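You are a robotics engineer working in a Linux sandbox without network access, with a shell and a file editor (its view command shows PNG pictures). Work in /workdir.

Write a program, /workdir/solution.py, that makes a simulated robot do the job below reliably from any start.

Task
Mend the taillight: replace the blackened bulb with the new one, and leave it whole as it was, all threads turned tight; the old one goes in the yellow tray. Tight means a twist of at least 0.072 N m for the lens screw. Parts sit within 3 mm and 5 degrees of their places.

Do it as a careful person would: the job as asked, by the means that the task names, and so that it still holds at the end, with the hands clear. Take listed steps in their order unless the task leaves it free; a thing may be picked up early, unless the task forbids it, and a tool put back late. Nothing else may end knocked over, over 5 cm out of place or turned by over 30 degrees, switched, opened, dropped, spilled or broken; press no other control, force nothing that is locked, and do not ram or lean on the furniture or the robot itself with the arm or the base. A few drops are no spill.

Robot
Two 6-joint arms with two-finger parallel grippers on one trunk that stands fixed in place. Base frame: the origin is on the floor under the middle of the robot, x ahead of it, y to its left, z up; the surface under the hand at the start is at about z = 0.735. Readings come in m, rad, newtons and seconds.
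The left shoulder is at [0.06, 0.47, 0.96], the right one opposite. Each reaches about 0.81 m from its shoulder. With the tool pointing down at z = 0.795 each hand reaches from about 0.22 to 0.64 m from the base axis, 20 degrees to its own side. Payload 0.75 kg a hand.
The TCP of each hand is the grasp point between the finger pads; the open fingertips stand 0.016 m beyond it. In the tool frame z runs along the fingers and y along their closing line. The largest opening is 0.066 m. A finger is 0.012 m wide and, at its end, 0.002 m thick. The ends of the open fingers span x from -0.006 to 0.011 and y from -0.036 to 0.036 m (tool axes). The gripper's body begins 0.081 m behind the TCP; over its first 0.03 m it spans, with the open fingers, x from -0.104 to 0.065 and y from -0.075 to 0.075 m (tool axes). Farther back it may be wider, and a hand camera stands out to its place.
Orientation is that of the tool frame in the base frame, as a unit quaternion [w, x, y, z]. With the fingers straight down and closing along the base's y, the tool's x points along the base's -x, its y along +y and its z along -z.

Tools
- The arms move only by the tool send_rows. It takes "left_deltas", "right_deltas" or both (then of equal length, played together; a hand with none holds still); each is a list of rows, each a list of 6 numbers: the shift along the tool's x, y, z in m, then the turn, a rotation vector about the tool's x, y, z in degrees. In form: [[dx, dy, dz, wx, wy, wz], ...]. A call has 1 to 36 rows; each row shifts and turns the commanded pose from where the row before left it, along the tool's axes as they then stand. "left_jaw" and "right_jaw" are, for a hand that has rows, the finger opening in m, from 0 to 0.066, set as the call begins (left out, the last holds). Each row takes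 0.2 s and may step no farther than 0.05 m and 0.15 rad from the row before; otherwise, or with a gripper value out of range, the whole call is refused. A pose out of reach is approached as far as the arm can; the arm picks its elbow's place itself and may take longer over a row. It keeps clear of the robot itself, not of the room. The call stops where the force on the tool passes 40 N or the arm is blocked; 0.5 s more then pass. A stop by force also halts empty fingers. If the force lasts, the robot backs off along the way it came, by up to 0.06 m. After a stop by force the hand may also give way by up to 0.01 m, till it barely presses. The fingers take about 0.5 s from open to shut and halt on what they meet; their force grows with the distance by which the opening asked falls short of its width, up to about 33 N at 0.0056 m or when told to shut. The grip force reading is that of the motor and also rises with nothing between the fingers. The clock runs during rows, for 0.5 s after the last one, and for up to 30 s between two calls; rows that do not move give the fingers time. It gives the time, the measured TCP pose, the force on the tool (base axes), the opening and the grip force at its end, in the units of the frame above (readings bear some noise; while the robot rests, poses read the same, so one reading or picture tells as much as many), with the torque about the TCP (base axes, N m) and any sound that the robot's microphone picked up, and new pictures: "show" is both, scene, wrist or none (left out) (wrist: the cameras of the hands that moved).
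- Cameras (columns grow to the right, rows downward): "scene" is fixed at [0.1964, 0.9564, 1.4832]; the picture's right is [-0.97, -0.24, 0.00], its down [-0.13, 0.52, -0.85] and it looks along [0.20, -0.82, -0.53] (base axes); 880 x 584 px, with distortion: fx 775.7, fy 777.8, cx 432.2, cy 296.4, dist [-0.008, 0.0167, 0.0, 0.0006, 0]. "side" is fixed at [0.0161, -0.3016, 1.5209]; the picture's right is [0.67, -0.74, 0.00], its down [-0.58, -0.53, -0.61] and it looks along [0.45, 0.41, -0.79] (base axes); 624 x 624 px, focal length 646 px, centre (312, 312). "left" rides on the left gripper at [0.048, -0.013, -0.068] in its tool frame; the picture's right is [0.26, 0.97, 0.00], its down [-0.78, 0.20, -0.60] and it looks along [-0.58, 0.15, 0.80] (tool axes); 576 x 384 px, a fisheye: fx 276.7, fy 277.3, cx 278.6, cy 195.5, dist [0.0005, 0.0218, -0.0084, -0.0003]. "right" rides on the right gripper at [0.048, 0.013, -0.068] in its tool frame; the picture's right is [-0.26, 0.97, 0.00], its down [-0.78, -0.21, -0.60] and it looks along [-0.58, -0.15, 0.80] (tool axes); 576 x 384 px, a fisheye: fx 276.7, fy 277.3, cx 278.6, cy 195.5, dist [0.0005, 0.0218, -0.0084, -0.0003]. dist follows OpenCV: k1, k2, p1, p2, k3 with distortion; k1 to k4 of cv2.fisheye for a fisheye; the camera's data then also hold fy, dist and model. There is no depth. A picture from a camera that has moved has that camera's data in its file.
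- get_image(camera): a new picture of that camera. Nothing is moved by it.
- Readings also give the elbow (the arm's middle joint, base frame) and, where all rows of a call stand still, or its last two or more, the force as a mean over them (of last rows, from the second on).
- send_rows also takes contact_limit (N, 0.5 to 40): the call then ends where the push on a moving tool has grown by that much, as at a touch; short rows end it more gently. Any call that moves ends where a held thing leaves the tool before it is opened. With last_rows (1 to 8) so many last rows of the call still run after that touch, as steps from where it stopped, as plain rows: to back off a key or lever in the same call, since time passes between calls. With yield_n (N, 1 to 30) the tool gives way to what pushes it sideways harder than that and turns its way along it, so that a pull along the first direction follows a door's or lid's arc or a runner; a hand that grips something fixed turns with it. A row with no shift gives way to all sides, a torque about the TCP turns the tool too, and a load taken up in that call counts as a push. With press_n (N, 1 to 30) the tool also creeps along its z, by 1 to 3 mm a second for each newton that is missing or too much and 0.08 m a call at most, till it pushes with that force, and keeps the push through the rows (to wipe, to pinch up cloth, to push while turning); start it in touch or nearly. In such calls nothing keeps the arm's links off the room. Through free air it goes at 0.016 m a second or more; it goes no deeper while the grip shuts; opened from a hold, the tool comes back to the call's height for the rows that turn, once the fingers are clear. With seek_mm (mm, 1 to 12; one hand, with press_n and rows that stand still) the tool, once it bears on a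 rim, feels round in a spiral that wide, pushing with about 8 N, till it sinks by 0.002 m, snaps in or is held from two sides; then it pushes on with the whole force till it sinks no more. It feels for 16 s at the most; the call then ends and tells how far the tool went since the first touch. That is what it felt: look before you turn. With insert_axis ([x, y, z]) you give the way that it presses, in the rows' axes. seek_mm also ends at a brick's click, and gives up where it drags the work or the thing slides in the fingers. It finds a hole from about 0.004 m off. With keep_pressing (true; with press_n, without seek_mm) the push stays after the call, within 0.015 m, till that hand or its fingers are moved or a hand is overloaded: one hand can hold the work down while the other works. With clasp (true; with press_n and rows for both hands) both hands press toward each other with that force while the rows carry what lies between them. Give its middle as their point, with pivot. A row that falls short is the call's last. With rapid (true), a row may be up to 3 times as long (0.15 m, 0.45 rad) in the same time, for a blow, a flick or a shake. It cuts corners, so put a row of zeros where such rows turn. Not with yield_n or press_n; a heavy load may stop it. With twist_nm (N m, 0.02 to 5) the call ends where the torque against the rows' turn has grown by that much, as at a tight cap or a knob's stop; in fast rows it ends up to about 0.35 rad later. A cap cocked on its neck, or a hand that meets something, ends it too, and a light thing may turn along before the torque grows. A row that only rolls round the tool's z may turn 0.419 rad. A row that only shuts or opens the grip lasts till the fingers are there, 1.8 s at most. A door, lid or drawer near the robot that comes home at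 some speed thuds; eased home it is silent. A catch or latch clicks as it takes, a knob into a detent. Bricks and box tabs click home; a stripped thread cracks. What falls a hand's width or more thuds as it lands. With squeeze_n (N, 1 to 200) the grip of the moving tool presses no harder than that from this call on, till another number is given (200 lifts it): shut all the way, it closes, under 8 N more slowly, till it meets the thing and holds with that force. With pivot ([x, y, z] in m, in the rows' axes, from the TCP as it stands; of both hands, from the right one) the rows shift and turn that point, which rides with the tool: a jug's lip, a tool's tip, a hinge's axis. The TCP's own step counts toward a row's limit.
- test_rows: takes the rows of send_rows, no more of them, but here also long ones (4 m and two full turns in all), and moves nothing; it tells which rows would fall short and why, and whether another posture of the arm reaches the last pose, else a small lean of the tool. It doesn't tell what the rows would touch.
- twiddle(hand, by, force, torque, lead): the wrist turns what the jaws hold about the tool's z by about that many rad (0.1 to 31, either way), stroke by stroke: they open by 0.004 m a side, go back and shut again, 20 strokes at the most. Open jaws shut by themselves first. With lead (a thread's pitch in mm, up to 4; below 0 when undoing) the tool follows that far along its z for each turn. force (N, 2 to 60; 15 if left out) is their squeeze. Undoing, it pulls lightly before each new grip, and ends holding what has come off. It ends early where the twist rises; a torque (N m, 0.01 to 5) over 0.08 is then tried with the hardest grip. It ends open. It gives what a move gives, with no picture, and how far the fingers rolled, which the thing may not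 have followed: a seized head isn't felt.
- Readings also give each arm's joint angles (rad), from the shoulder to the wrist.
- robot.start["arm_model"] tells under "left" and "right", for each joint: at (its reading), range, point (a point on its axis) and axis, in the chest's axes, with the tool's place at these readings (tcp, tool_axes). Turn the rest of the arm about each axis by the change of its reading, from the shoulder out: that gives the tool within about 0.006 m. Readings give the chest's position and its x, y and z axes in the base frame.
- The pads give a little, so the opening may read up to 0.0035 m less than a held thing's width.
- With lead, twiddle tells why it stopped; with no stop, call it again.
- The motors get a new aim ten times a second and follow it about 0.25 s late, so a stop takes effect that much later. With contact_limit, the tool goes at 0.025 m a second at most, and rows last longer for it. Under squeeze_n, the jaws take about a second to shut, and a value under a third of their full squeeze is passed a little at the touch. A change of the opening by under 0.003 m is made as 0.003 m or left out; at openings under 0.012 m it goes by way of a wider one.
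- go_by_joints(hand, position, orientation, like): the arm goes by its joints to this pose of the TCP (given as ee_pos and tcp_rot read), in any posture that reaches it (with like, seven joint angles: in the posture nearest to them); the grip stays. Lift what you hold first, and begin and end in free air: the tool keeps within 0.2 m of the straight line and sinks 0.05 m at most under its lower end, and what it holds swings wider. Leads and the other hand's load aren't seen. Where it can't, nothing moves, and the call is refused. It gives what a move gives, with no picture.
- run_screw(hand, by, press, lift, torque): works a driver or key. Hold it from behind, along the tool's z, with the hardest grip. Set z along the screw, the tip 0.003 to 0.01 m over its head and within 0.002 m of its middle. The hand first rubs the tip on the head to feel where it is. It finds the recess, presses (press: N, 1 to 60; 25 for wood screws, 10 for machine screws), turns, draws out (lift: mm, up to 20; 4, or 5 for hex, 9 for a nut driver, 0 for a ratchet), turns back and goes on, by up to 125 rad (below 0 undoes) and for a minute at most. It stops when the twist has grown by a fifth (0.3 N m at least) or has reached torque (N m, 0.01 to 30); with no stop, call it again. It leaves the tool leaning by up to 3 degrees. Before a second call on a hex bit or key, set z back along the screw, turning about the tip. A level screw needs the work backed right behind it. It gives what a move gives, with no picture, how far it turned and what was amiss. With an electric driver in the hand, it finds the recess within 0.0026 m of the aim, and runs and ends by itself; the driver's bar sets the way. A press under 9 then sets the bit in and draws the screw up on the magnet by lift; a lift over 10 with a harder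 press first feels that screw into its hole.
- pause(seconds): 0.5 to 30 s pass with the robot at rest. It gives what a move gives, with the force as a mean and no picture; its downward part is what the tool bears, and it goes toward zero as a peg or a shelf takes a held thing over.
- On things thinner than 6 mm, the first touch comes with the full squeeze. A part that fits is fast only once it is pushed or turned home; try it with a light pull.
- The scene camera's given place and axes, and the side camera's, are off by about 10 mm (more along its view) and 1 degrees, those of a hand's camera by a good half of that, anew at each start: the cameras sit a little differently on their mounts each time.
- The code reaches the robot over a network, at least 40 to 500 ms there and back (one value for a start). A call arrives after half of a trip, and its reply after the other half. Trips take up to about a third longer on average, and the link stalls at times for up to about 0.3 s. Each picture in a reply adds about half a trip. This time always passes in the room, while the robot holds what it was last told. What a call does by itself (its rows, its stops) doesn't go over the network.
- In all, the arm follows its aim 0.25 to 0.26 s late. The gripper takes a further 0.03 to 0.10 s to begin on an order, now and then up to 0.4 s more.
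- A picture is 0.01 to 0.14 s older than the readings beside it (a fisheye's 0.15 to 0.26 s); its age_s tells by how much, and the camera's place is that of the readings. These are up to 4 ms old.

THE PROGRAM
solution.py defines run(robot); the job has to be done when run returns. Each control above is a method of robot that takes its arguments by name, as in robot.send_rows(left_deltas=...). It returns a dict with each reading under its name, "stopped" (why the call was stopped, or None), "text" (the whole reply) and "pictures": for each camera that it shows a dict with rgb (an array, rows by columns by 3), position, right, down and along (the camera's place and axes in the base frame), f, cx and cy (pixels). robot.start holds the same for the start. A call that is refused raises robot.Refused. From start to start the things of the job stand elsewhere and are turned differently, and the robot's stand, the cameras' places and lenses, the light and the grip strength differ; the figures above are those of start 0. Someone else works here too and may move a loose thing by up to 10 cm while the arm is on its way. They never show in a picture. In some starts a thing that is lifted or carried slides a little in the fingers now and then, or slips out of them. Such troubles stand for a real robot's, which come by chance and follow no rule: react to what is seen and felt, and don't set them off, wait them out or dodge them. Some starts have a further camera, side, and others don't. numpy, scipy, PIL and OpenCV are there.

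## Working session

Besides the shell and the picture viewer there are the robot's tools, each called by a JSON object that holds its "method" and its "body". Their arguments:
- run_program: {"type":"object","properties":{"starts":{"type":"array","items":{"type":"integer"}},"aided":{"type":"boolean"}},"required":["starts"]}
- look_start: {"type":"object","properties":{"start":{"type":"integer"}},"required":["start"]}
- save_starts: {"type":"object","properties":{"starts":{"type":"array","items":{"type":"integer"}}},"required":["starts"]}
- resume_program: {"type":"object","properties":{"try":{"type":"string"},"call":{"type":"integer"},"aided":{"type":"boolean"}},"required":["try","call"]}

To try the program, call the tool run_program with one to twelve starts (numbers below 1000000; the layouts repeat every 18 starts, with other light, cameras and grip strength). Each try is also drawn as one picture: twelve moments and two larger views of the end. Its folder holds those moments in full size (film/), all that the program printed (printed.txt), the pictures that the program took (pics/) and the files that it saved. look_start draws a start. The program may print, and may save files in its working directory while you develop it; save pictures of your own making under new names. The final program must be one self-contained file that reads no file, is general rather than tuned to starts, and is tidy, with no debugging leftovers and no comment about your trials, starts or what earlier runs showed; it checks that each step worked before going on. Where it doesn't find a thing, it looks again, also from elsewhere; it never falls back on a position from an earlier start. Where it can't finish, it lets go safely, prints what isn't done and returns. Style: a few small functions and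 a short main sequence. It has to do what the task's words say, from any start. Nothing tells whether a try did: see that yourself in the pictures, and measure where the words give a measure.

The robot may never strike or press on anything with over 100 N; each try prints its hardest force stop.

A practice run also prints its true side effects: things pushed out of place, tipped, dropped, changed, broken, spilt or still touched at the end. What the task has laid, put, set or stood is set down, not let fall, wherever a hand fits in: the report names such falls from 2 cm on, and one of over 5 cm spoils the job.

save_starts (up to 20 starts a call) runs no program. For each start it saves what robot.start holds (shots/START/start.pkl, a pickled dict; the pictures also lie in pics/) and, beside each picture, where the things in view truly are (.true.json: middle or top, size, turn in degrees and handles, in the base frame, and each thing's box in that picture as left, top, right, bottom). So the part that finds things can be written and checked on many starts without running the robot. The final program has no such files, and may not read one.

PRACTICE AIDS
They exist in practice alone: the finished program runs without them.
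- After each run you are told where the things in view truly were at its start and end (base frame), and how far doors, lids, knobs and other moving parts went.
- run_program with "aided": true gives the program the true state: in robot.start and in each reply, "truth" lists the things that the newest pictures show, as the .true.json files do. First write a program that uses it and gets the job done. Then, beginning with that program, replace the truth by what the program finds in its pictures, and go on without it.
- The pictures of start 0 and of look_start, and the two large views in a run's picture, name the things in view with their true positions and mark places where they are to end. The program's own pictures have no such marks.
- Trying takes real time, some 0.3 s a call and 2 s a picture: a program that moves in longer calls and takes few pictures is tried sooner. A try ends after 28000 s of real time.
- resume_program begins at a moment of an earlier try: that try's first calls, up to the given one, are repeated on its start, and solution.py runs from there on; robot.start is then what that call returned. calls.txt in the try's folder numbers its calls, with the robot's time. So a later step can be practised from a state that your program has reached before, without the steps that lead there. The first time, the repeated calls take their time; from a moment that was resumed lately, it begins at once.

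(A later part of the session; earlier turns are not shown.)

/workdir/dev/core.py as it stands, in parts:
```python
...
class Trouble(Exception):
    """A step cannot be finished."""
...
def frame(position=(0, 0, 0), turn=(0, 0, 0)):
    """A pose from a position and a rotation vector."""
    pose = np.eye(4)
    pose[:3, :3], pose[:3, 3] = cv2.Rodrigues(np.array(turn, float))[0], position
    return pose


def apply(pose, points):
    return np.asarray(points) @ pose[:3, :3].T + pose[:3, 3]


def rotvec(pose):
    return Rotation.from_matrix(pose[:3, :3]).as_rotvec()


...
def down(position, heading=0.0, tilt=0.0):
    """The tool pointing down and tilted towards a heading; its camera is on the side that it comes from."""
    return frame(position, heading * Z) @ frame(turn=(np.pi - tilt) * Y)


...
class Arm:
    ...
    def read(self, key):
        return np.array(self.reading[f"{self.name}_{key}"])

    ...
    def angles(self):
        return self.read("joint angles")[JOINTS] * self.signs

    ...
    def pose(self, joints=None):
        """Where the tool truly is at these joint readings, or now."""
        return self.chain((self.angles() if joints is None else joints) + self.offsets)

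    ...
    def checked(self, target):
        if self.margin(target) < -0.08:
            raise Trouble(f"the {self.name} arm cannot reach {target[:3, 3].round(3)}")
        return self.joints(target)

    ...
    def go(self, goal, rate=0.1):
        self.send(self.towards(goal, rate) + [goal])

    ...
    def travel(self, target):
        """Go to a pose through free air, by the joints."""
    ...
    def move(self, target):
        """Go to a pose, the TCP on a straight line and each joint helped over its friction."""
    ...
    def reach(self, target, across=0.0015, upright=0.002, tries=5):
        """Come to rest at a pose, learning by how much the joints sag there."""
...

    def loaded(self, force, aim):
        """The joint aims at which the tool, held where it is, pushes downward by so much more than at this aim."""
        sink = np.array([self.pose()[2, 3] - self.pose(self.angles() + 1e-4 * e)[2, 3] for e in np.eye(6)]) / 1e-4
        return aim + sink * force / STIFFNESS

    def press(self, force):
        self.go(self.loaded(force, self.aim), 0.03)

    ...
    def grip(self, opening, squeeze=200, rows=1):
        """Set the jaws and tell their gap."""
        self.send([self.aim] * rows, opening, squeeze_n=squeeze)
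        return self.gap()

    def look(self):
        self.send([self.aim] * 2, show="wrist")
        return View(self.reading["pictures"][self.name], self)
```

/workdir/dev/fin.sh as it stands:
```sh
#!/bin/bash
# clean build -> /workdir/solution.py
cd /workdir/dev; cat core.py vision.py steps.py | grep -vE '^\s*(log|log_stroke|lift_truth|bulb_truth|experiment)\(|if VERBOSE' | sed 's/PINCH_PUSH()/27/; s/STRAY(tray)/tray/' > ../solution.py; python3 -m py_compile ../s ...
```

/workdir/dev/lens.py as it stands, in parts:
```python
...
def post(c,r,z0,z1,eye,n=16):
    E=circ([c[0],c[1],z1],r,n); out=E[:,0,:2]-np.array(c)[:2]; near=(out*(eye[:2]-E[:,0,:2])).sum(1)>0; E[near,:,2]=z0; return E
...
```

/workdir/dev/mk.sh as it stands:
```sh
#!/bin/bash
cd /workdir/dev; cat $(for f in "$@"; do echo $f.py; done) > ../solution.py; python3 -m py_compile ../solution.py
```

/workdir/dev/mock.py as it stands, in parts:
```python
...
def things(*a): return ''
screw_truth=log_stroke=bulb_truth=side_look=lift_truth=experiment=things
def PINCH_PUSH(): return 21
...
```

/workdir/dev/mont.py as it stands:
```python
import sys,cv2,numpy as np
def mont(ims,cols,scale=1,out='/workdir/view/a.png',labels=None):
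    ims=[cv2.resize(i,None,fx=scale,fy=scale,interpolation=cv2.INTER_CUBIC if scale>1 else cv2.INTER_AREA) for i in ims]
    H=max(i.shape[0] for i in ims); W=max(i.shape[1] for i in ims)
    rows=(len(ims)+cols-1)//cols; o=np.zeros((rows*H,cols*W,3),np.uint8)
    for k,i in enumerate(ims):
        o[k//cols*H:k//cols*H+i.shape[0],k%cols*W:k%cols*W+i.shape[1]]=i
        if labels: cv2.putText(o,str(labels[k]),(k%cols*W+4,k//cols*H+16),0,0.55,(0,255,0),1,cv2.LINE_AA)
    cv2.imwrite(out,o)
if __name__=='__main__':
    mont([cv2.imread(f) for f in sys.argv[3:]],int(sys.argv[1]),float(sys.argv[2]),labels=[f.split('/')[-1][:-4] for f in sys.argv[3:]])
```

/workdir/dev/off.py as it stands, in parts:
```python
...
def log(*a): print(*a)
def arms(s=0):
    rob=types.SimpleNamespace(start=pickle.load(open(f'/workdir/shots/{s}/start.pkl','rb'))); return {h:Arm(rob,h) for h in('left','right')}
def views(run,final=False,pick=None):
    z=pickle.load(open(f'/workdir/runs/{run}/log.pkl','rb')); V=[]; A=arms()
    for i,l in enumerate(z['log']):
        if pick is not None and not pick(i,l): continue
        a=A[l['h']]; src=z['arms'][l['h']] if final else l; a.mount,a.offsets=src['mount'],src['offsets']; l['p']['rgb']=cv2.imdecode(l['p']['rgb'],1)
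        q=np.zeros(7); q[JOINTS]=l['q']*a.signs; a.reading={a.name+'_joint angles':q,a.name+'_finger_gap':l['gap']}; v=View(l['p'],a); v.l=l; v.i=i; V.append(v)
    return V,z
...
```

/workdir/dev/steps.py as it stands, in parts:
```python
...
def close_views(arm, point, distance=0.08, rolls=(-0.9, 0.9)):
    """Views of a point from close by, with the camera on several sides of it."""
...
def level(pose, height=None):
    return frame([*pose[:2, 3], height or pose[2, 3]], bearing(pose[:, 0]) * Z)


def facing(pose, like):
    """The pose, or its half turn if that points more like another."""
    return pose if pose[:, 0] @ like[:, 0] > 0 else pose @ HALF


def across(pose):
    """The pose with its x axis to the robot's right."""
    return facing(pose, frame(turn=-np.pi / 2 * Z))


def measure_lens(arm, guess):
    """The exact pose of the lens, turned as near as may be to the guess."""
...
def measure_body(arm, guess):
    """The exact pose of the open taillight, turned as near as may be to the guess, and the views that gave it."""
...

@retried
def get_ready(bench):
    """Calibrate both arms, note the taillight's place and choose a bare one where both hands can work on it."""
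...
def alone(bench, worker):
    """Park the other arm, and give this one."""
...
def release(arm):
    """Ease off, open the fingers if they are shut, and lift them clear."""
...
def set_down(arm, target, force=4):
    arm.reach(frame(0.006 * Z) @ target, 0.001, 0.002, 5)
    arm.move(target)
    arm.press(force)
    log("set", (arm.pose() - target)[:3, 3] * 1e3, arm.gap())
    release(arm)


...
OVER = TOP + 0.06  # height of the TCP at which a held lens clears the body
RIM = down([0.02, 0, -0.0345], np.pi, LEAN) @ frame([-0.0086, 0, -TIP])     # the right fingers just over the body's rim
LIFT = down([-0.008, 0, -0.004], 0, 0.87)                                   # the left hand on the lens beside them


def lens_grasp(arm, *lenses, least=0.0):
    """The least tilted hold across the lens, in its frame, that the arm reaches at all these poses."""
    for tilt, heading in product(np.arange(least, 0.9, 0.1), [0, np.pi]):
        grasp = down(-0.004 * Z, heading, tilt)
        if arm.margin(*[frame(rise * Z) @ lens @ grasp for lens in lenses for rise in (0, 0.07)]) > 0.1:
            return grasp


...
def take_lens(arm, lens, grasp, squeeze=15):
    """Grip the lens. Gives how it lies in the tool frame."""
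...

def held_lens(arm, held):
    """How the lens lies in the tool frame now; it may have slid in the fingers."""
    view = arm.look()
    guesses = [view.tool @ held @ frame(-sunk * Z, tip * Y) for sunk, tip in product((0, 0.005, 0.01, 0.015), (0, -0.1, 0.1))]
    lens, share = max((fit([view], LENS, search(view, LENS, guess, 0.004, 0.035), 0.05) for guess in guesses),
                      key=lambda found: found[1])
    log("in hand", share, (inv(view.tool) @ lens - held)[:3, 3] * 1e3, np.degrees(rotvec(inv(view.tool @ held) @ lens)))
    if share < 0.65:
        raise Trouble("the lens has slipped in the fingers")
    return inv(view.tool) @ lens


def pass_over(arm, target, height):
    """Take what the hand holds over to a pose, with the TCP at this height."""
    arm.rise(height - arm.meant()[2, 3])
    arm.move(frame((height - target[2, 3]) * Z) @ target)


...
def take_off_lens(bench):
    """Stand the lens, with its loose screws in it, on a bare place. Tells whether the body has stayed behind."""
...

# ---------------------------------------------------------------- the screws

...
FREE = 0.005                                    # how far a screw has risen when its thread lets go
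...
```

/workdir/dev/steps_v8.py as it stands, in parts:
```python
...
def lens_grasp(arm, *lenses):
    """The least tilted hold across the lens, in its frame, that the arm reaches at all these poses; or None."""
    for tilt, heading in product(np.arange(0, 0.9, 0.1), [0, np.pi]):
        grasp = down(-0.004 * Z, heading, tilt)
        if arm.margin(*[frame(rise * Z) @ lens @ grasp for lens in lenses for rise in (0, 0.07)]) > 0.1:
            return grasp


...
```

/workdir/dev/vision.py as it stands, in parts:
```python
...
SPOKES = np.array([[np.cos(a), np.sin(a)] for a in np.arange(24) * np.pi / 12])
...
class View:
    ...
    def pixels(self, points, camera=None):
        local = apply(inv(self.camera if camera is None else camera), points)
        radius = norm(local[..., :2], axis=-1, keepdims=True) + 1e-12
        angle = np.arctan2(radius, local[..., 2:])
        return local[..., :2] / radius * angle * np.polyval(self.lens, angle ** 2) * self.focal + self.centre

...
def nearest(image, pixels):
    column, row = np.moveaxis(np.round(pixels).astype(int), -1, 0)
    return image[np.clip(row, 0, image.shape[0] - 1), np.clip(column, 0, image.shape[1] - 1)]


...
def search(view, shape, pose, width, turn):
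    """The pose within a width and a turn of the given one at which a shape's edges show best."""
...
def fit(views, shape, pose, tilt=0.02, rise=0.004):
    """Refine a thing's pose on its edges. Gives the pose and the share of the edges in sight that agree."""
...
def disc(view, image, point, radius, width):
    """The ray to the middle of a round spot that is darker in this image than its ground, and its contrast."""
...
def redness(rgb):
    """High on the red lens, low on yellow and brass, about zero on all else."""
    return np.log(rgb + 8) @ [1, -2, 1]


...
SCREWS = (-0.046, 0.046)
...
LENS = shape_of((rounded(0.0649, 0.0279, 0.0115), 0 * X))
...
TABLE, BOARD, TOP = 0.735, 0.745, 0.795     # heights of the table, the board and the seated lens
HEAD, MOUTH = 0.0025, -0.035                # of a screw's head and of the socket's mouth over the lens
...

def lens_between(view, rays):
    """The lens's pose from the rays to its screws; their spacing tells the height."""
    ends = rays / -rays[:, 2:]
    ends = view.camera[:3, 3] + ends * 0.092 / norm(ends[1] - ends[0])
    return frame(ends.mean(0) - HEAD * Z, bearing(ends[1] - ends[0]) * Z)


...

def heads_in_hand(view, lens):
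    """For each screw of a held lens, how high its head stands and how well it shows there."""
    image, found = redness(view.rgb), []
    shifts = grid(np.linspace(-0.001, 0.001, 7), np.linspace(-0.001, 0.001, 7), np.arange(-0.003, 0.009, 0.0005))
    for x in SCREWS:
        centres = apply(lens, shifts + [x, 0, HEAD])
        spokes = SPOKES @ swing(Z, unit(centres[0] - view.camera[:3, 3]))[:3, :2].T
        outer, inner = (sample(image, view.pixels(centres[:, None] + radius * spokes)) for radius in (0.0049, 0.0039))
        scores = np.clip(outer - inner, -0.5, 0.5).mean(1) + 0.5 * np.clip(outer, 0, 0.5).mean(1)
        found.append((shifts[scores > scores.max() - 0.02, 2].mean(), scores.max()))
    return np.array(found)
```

```bash
cd /workdir/dev
python3 - <<'E'
s=open('core.py').read()
s=s.replace('''    def loaded(self, force, aim):''','''    def ease(self, target, heights):
        """Go through these heights over a pose, each step making up for what the last one has missed."""
        for height in heights:
            self.go(self.aim + self.checked(frame(height * Z) @ target) - self.angles(), 0.04)
            log_ease(self, target, height)

    def loaded(self, force, aim):''')
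open('core.py','w').write(s)
s=open('fin.sh').read().replace('log|log_stroke|','log|log_stroke|log_ease|'); open('fin.sh','w').write(s)
s=open('mock.py').read().replace('screw_truth=log_stroke=','screw_truth=log_ease=log_stroke='); open('mock.py','w').write(s)
E
cat >> dbg.py <<'E'
def log_ease(a,target,h): e=(a.pose()-target)[:3,3]*1e3; print('%.0f(%.1f,%.1f,%.1f)'%(h*1e3,*e),end=' ')
E
cat > t19.py <<'E'
def air(bench):
    left=alone(bench,bench.arms[0]); left.grip(0.055)
    for p in([0.33,-0.04,0.86],[0.3,0.06,0.86]):
        t=down(p,-np.pi/2,0.1); left.travel(frame(0.06*Z)@t)
        for sh in ([0,0,0],[0.0012,0,0],[-0.0006,0.001,0]):
            s=frame(sh)@t; left.move(frame(0.032*Z)@s); left.ease(s,np.array([28,24,21,18,16,14,12,10,7])/1e3); print(np.degrees(rotvec(left.pose()@inv(s))).round(2),left.reading['clock'])
        left.ease(s,np.array([5,3,1,0])/1e3); print('up',end=' '); left.ease(frame([0,-0.002,0])@s,np.array([4,7,8,8,8,6,4,2,0])/1e3); print()
JOB=[('air',air)]
E
./mk.sh core vision steps dbg t19
```

```text
(no output)
```

{"method": "run_program", "body": {"starts": [118,123], "aided": true}}

```text
start 118: the program ran to its end; ended at 125 s after 92 calls; force stops 0; side effects: none; picture: runs/061_start118/film.png
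truly, at the start (base frame, m): taillight body middle [0.396, -0.02, 0.767], turned -95.0 degrees; red tail lens middle [0.402, -0.02, 0.773], turned -95.0 degrees; new bulb middle [0.314, -0.125, 0.754], turned -45.0 degrees; lens screw middle [0.407, 0.025, 0.787], turned -95.0 degrees; lens screw middle [0.398, -0.066, 0.787], turned -95.0 degrees; yellow tray top [0.378, 0.202, 0.749], turned -88.0 degrees; orange cross screwdriver middle [0.238, -0.142, 0.76], turned -88.0 degrees; yellow tray middle [0.378, 0.202, 0.76], turned -88.0 degrees; taillight parts board middle [0.324, 0.001, 0.746], turned -88.0 degrees; taillight leaflet middle [0.699, 0.084, 0.868], turned -87.0 degrees
truly, at the end (base frame, m): taillight body middle [0.396, -0.02, 0.767], turned -95.0 degrees; red tail lens middle [0.402, -0.02, 0.773], turned -95.0 degrees; new bulb middle [0.314, -0.125, 0.754], turned -45.0 degrees; lens screw middle [0.407, 0.025, 0.787], turned -95.0 degrees; lens screw middle [0.398, -0.066, 0.787], turned -95.0 degrees; yellow tray top [0.378, 0.202, 0.749], turned -88.0 degrees; yellow tray middle [0.378, 0.202, 0.76], turned -88.0 degrees; orange cross screwdriver middle [0.238, -0.142, 0.76], turned -88.0 degrees; yellow patch lead middle [0.464, -0.465, 0.737]; orange work shirt middle [0.539, 0.545, 0.781], its own corners (two of the hem, then the upper outer ends) [[0.499, 0.585, 0.737], [0.433, 0.51, 0.737], [0.555, 0.485, 0.736], [0.463, 0.651, 0.736]], the middle of its top edge [0.54, 0.547, 0.737], 12% lying open; red patch lead middle [0.464, -0.595, 0.737]; yellow plug middle [0.559, -0.429, 0.741], turned -90.0 degrees; yellow plug middle [0.559, -0.501, 0.741], turned -90.0 degrees
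28(0.2,1.1,32.0) 24(2.4,-3.2,29.0) 21(-0.9,-0.3,20.4) 18(-1.0,-0.1,18.6) 16(-1.2,0.1,16.6) 14(-0.0,0.5,12.6) 12(0.7,1.2,9.7) 10(1.6,0.4,5.7) 7(-0.5,0.2,4.2) [0.16 0.04 0.01] 19.0
28(0.9,1.3,27.6) 24(0.4,-0.5,21.8) 21(0.1,0.1,21.1) 18(-2.1,0.1,17.5) 16(-1.2,-1.6,18.8) 14(-0.4,-0.5,14.7) 12(0.2,-0.5,16.7) 10(0.9,-0.2,14.4) 7(0.6,-1.1,10.7) [-0.5  -0.21 -0.04] 32.8
28(-0.7,-0.2,28.0) 24(-0.2,-1.3,28.1) 21(2.0,-0.3,25.7) 18(0.9,0.1,19.4) 16(-0.4,0.1,15.4) 14(-0.4,0.1,9.2) 12(-0.6,0.4,9.2) 10(-1.1,0.1,9.2) 7(-1.1,0.1,9.2) [ 0.13  0.21 -0.1 ] 45.9
5(1.4,-1.9,8.0) 3(0.5,-0.2,5.2) 1(0.8,1.3,0.8) 0(0.9,1.1,-0.3) up 4(-0.7,-0.9,3.8) 7(-1.0,-0.3,2.9) 8(-0.1,-0.0,5.5) 8(-0.3,0.3,4.3) 8(-1.6,0.7,2.2) 6(-0.9,-0.5,5.6) 4(0.9,0.6,4.2) 2(0.4,0.0,5.4) 0(0.4,0.0,5.4) 
28(1.0,-1.1,30.7) 24(0.4,0.1,26.4) 21(0.3,0.5,24.5) 18(-0.1,-0.5,17.6) 16(-1.1,1.1,14.6) 14(-0.0,0.0,13.3) 12(1.0,-1.5,12.7) 10(-0.1,0.3,10.7) 7(0.1,0.1,7.9) [-0.05 -0.05  0.02] 77.1
28(-0.2,-1.9,31.4) 24(-0.6,-0.4,27.0) 21(-0.2,0.9,20.3) 18(0.8,0.4,19.0) 16(1.5,-0.7,17.1) 14(0.2,-0.1,15.0) 12(-1.0,0.7,11.0) 10(-1.6,-0.5,10.2) 7(-0.6,0.4,6.4) [ 0.06  0.26 -0.37] 90.7
28(-0.9,-1.4,31.0) 24(1.0,-1.3,29.2) 21(0.5,0.3,21.3) 18(1.6,1.0,16.5) 16(-0.5,-0.0,14.1) 14(-1.4,-0.2,13.9) 12(-0.5,-0.3,13.9) 10(0.3,0.2,11.5) 7(0.9,-0.5,7.3) [ 0.01 -0.14 -0.02] 104.2
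5(1.2,0.0,6.0) 3(0.7,0.9,2.3) 1(-1.1,-0.7,1.0) 0(0.5,-0.1,1.0) up 4(-0.4,2.5,-0.0) 7(-0.9,1.1,4.4) 8(-0.5,0.3,5.5) 8(-0.2,-0.2,6.0) 8(-0.3,-0.3,6.0) 6(-0.4,-1.3,4.8) 4(-0.4,-1.3,4.8) 2(-0.2,-0.4,4.1) 0(0.5,0.4,4.5)

start 123: the program ran to its end; ended at 118 s after 92 calls; force stops 0; side effects: none; picture: runs/061_start123/film.png
truly, at the start (base frame, m): taillight body middle [0.388, -0.032, 0.767], turned -67.0 degrees; red tail lens middle [0.394, -0.03, 0.773], turned -67.0 degrees; new bulb middle [0.297, -0.137, 0.754], turned 112.0 degrees; lens screw middle [0.376, 0.012, 0.787], turned -67.0 degrees; lens screw middle [0.412, -0.072, 0.787], turned -67.0 degrees; yellow tray top [0.378, 0.132, 0.749], turned 56.0 degrees; yellow tray middle [0.378, 0.132, 0.76], turned 56.0 degrees; taillight parts board middle [0.339, 0.0, 0.746], turned -96.0 degrees; orange cross screwdriver middle [0.236, -0.13, 0.76], turned -96.0 degrees; taillight leaflet middle [0.672, 0.041, 0.868], turned -96.0 degrees; orange work shirt middle [0.539, 0.495, 0.781], its own corners (two of the hem, then the upper outer ends) [[0.499, 0.535, 0.737], [0.433, 0.46, 0.737], [0.555, 0.435, 0.736], [0.463, 0.601, 0.736]], the middle of its top edge [0.54, 0.497, 0.737], 12% lying open; yellow patch lead middle [0.464, -0.515, 0.737]
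truly, at the end (base frame, m): taillight body middle [0.388, -0.032, 0.767], turned -67.0 degrees; red tail lens middle [0.394, -0.03, 0.773], turned -67.0 degrees; new bulb middle [0.297, -0.137, 0.754], turned 112.0 degrees; lens screw middle [0.376, 0.012, 0.787], turned -67.0 degrees; lens screw middle [0.412, -0.072, 0.787], turned -67.0 degrees; yellow tray top [0.378, 0.132, 0.749], turned 56.0 degrees; orange cross screwdriver middle [0.236, -0.13, 0.76], turned -96.0 degrees; yellow tray middle [0.378, 0.132, 0.76], turned 56.0 degrees; yellow patch lead middle [0.464, -0.515, 0.737]; orange work shirt middle [0.539, 0.495, 0.781], its own corners (two of the hem, then the upper outer ends) [[0.499, 0.535, 0.737], [0.433, 0.46, 0.737], [0.555, 0.435, 0.736], [0.463, 0.601, 0.736]], the middle of its top edge [0.54, 0.497, 0.737], 12% lying open; red patch lead middle [0.464, -0.645, 0.737]
28(-0.1,-0.1,29.5) 24(0.7,-1.5,27.5) 21(0.1,0.5,20.6) 18(1.7,0.5,20.3) 16(1.4,-0.2,18.3) 14(-1.4,1.3,11.9) 12(0.5,0.7,12.0) 10(0.4,-1.5,11.6) 7(-0.0,-0.7,8.8) [-0.19 -0.13  0.17] 17.7
28(0.2,0.1,26.2) 24(-0.8,-0.2,22.4) 21(-0.2,1.2,19.1) 18(-0.2,1.2,19.1) 16(-1.2,-0.5,20.4) 14(-0.8,-1.2,20.5) 12(0.6,-0.9,15.6) 10(1.2,-2.0,14.3) 7(-0.6,-0.7,6.6) [-0.12  0.07  0.03] 30.6
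28(0.8,0.8,24.3) 24(0.8,0.8,24.3) 21(-0.7,-1.2,21.4) 18(-3.0,-0.5,16.3) 16(-1.3,0.4,16.3) 14(0.5,0.8,16.9) 12(1.9,0.3,18.1) 10(2.5,-1.2,17.1) 7(1.3,-1.4,10.3) [-0.4  -0.14  0.14] 43.3
5(-0.7,-0.5,3.0) 3(-0.9,-0.2,1.2) 1(-0.1,1.2,-3.0) 0(-1.3,0.7,-2.9) up 4(-0.3,0.8,4.5) 7(0.7,0.9,5.4) 8(-0.4,0.5,5.9) 8(0.4,-1.1,11.3) 8(-1.1,-2.0,11.4) 6(-1.4,-1.3,5.5) 4(-0.2,0.1,5.4) 2(0.2,-0.5,4.6) 0(0.4,1.5,-0.5) 
28(0.9,-1.2,32.4) 24(1.4,-1.9,27.3) 21(0.3,-0.2,21.4) 18(0.1,0.4,17.7) 16(0.1,0.3,16.7) 14(0.5,-0.1,13.7) 12(-2.0,0.9,10.2) 10(-0.5,0.8,9.7) 7(1.2,-2.4,9.1) [-0.59 -0.28 -0.03] 73.4
28(0.5,-2.6,30.7) 24(-0.2,-0.4,26.7) 21(0.6,0.2,25.1) 18(-0.0,0.7,18.3) 16(0.8,1.2,14.1) 14(-0.5,0.2,14.1) 12(0.2,-1.3,12.7) 10(0.2,-1.3,12.4) 7(-0.7,0.2,6.5) [ 0.14  0.06 -0.04] 85.9
28(0.3,-0.0,29.7) 24(1.6,-2.0,29.9) 21(-0.6,-0.9,24.3) 18(0.1,1.3,15.2) 16(-1.0,0.2,15.3) 14(-0.0,0.9,14.7) 12(1.0,-0.7,13.0) 10(0.3,-1.2,11.2) 7(-1.4,-1.0,7.2) [-0.13  0.2   0.04] 98.6
5(-0.2,-0.2,4.8) 3(0.6,0.9,2.7) 1(0.8,0.6,0.2) 0(-0.5,-0.2,0.3) up 4(-1.0,2.2,-0.8) 7(-2.2,2.0,1.8) 8(-0.1,0.2,4.7) 8(-0.3,-0.2,5.7) 8(-0.1,-2.0,9.4) 6(1.1,-0.9,7.6) 4(1.0,-0.6,7.2) 2(2.0,0.0,7.2) 0(0.1,-0.8,5.5)
```

```bash
cd /workdir/dev
python3 - <<'E'
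s=open('core.py').read()
a=s.index('    def ease('); b=s.index('    def loaded(')
s=s[:a]+s[b:]; open('core.py','w').write(s)
s=open('steps.py').read(); old=open('steps_v8.py').read()
a=s.index('def lens_grasp'); b=s.index('def held_lens')
s=s[:a]+old[old.index('def lens_grasp'):old.index('def held_lens')].replace("np.arange(0, 0.9, 0.1), [0, np.pi]","np.arange(0.1, 0.9, 0.1), [0, np.pi]")+s[b:]
s=s.replace('''def held_lens(arm, held):
    """How the lens lies in the tool frame now; it may have slid in the fingers."""
    view = arm.look()
''','''def held_lens(view, held):
    """How the lens lies in the tool frame in this view; it may have slid in the fingers."""
''')
s=s.replace('''LIFT = down([-0.008, 0, -0.004], 0, 0.87)                                   # the left hand on the lens beside them
''','''LIFT = down([-0.008, 0, -0.004], 0, 0.87)                                   # the left hand on the lens beside them
NUDGES = [frame()] + [frame([*0.0014 * SPOKES[k], 0]) for k in (0, 12, 6, 18, 3, 15, 9, 21)]
''')
a=s.index('@retried\ndef put_on_lens'); b=s.index('# ---------------------------------------------------------------- the screws')
s=s[:a]+'''def start_screws(arm, body, held):
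    """Lower the held lens part way until both its screws enter their posts; one that misses is seen to ride up. Gives
    the tool's pose with the lens seated, or None."""
    view = arm.look()
    held = held_lens(view, held)
    hanging = heads_in_hand(view, view.tool @ held)
    for count, nudge in enumerate(NUDGES * 2):
        target = body @ nudge @ inv(held)
        arm.reach(frame(0.017 * Z) @ target, 0.0009, 0.002, 5)
        arm.reach(frame(0.007 * Z) @ target, 0.003, 0.0015, 3)
        view = arm.look()
        heights, scores = heads_in_hand(view, view.tool @ held)
        log("peck", (inv(body) @ view.tool @ held)[:3, 3] * 1e3, (heights - hanging[0]) * 1e3, scores, hanging[1])
        if np.all(np.abs(heights - hanging[0]) < 0.002 + 0.0001 * count) and np.all(scores > (0.82 - 0.01 * count) * hanging[1]):
            return body @ inv(held)


def seat_lens(arm, seated):
    """Let the lens down until it sinks into the body's rim."""
    for nudge in NUDGES:
        arm.reach(frame(0.007 * Z) @ nudge @ seated, 0.001, 0.002, 3)
        arm.move(nudge @ seated)
        arm.press(6)
        log("seated", (arm.pose() - seated)[:3, 3] * 1e3)
        if arm.pose()[2, 3] < seated[2, 3] + 0.0025:
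            break
    release(arm)


def screws_astray(arm, lens):
    """Whether a loose screw is seen anywhere but in its post."""
    for view, x in product(close_views(arm, lens[:3, 3], 0.1), SCREWS):
        head = apply(lens, [x, 0, HEAD + FREE])
        if nearest(view.clear, view.pixels(head)):
            ray, _ = disc(view, redness(view.rgb), head, 0.0043, 0.008)
            log("astray", norm(np.cross(head - view.camera[:3, 3], ray)) * 1e3)
            if norm(np.cross(head - view.camera[:3, 3], ray)) > 0.0035:
                return True
    return False


@retried
def put_on_lens(bench):
    """Set the lens on the body with its screws in their posts."""
    left = alone(bench, bench.arms[0])
    if norm((bench.lens - bench.light)[:2, 3]) < 0.1:
        take_off_lens(bench)
    bench.light, _ = measure_body(left, bench.light)
    body, lens = across(bench.light), across(measure_lens(left, bench.lens))
    held = take_lens(left, lens, lens_grasp(left, lens, body))
    try:
        pass_over(left, body @ inv(held), OVER)
        seated = start_screws(left, body, held)
        if seated is None:
            pass_over(left, lens @ inv(held), OVER)
            set_down(left, lens @ inv(held))
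            raise Trouble("the screws do not find their posts")
        seat_lens(left, seated)
    finally:
        bench.lens = level(left.pose() @ held, TOP)
    bench.lens = measure_lens(left, bench.lens)
    if abs(bench.lens[2, 3] + 0.001 - TOP) > 0.0022 or bench.lens[2, 2] < np.cos(0.06):
        raise Trouble("the lens does not sit on the body")
    if screws_astray(left, bench.lens):
        raise Trouble("a screw has missed its post")
    bench.light = facing(level(bench.lens, TOP), bench.light)


'''+s[b:]
open('steps.py','w').write(s)
s=open('vision.py').read()
a=s.index('\n\ndef heads_in_hand'); f=s[a:]; s=s[:a]
f=f.replace('return np.array(found)','return np.transpose(found)').replace('''"""For each screw of a held lens, how high its head stands and how well it shows there."""''','''"""How high the heads of a held lens's screws stand, and how well they show there."""''')
b=s.index('\n\ndef lens_between'); s=s[:b]+f+s[b:]
open('vision.py','w').write(s)
E
cat > q.py <<'E'
from off import *
for run in('058_start9','058_start14','058_start16','058_start17','060_start118','060_start123'):
    V,z=views(run,pick=lambda i,l:l['tag'][2:5]==['close_views','measure_lens','put_on_lens'] or l['tag'][2:5]==['close_views','measure_lens','probes'] or ('measure_lens' in l['tag'] and ('put_on_lens' in l['tag'] or 'probes' in l['tag']) and 'take_off_lens' not in l['tag'] and 'close_views' in l['tag']))
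    for a,b in zip(V[::2],V[1::2]):
        t=[x for x in a.l['truth'] if 'red tail' in x['name']]
        if not t or t[0]['centre'][2]<0.765: continue
        g=across(a.l['light']); lens,share=fit([a,b],LENS,search(a,LENS,g,0.012,0.07),rise=0.006); out=[]
        for v,x in product((a,b),SCREWS):
            head=apply(lens,[x,0,HEAD+FREE])
            out.append('%.1f'%(norm(np.cross(head-v.camera[:3,3],disc(v,redness(v.rgb),head,0.0043,0.008)[0]))*1e3) if nearest(v.clear,v.pixels(head)) else '-')
        print(run,a.i,'%.2f'%share,out,[(x['centre'],x['tilt']) for x in a.l['truth'] if 'screw' in x['name'] and 'lens' in x['name']])
E
python3 q.py
```

```text
058_start9 94 0.87 ['0.6', '0.2', '0.4', '0.4'] [([0.304, -0.072, 0.792], 0), ([0.303, 0.02, 0.792], 0)]
058_start14 98 0.87 ['0.6', '0.1', '0.1', '0.4'] [([0.351, 0.008, 0.792], 0), ([0.351, 0.1, 0.792], 0)]
058_start16 101 0.92 ['1.2', '-', '0.7', '2.9'] [([0.309, -0.013, 0.792], 2), ([0.314, 0.079, 0.793], 15)]
058_start16 119 0.79 ['0.5', '0.7', '0.9', '0.1'] [([0.314, -0.008, 0.792], 0), ([0.325, 0.083, 0.792], 0)]
058_start17 93 0.80 ['6.6', '0.4', '4.0', '0.9'] [([0.363, -0.009, 0.792], 0), ([0.358, 0.084, 0.799], 16)]
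060_start118 88 0.68 ['1.3', '1.3', '3.1', '3.6'] [([0.29, 0.002, 0.793], 6), ([0.292, 0.093, 0.794], 15)]
060_start123 89 0.65 ['3.2', '0.5', '2.6', '2.0'] [([0.329, -0.092, 0.792], 0), ([0.336, 0.003, 0.8], 71)]
060_start123 115 0.88 ['10.7', '0.7', '9.8', '0.7'] [([0.329, -0.087, 0.792], 0), ([0.326, 0.005, 0.798], 83)]
```

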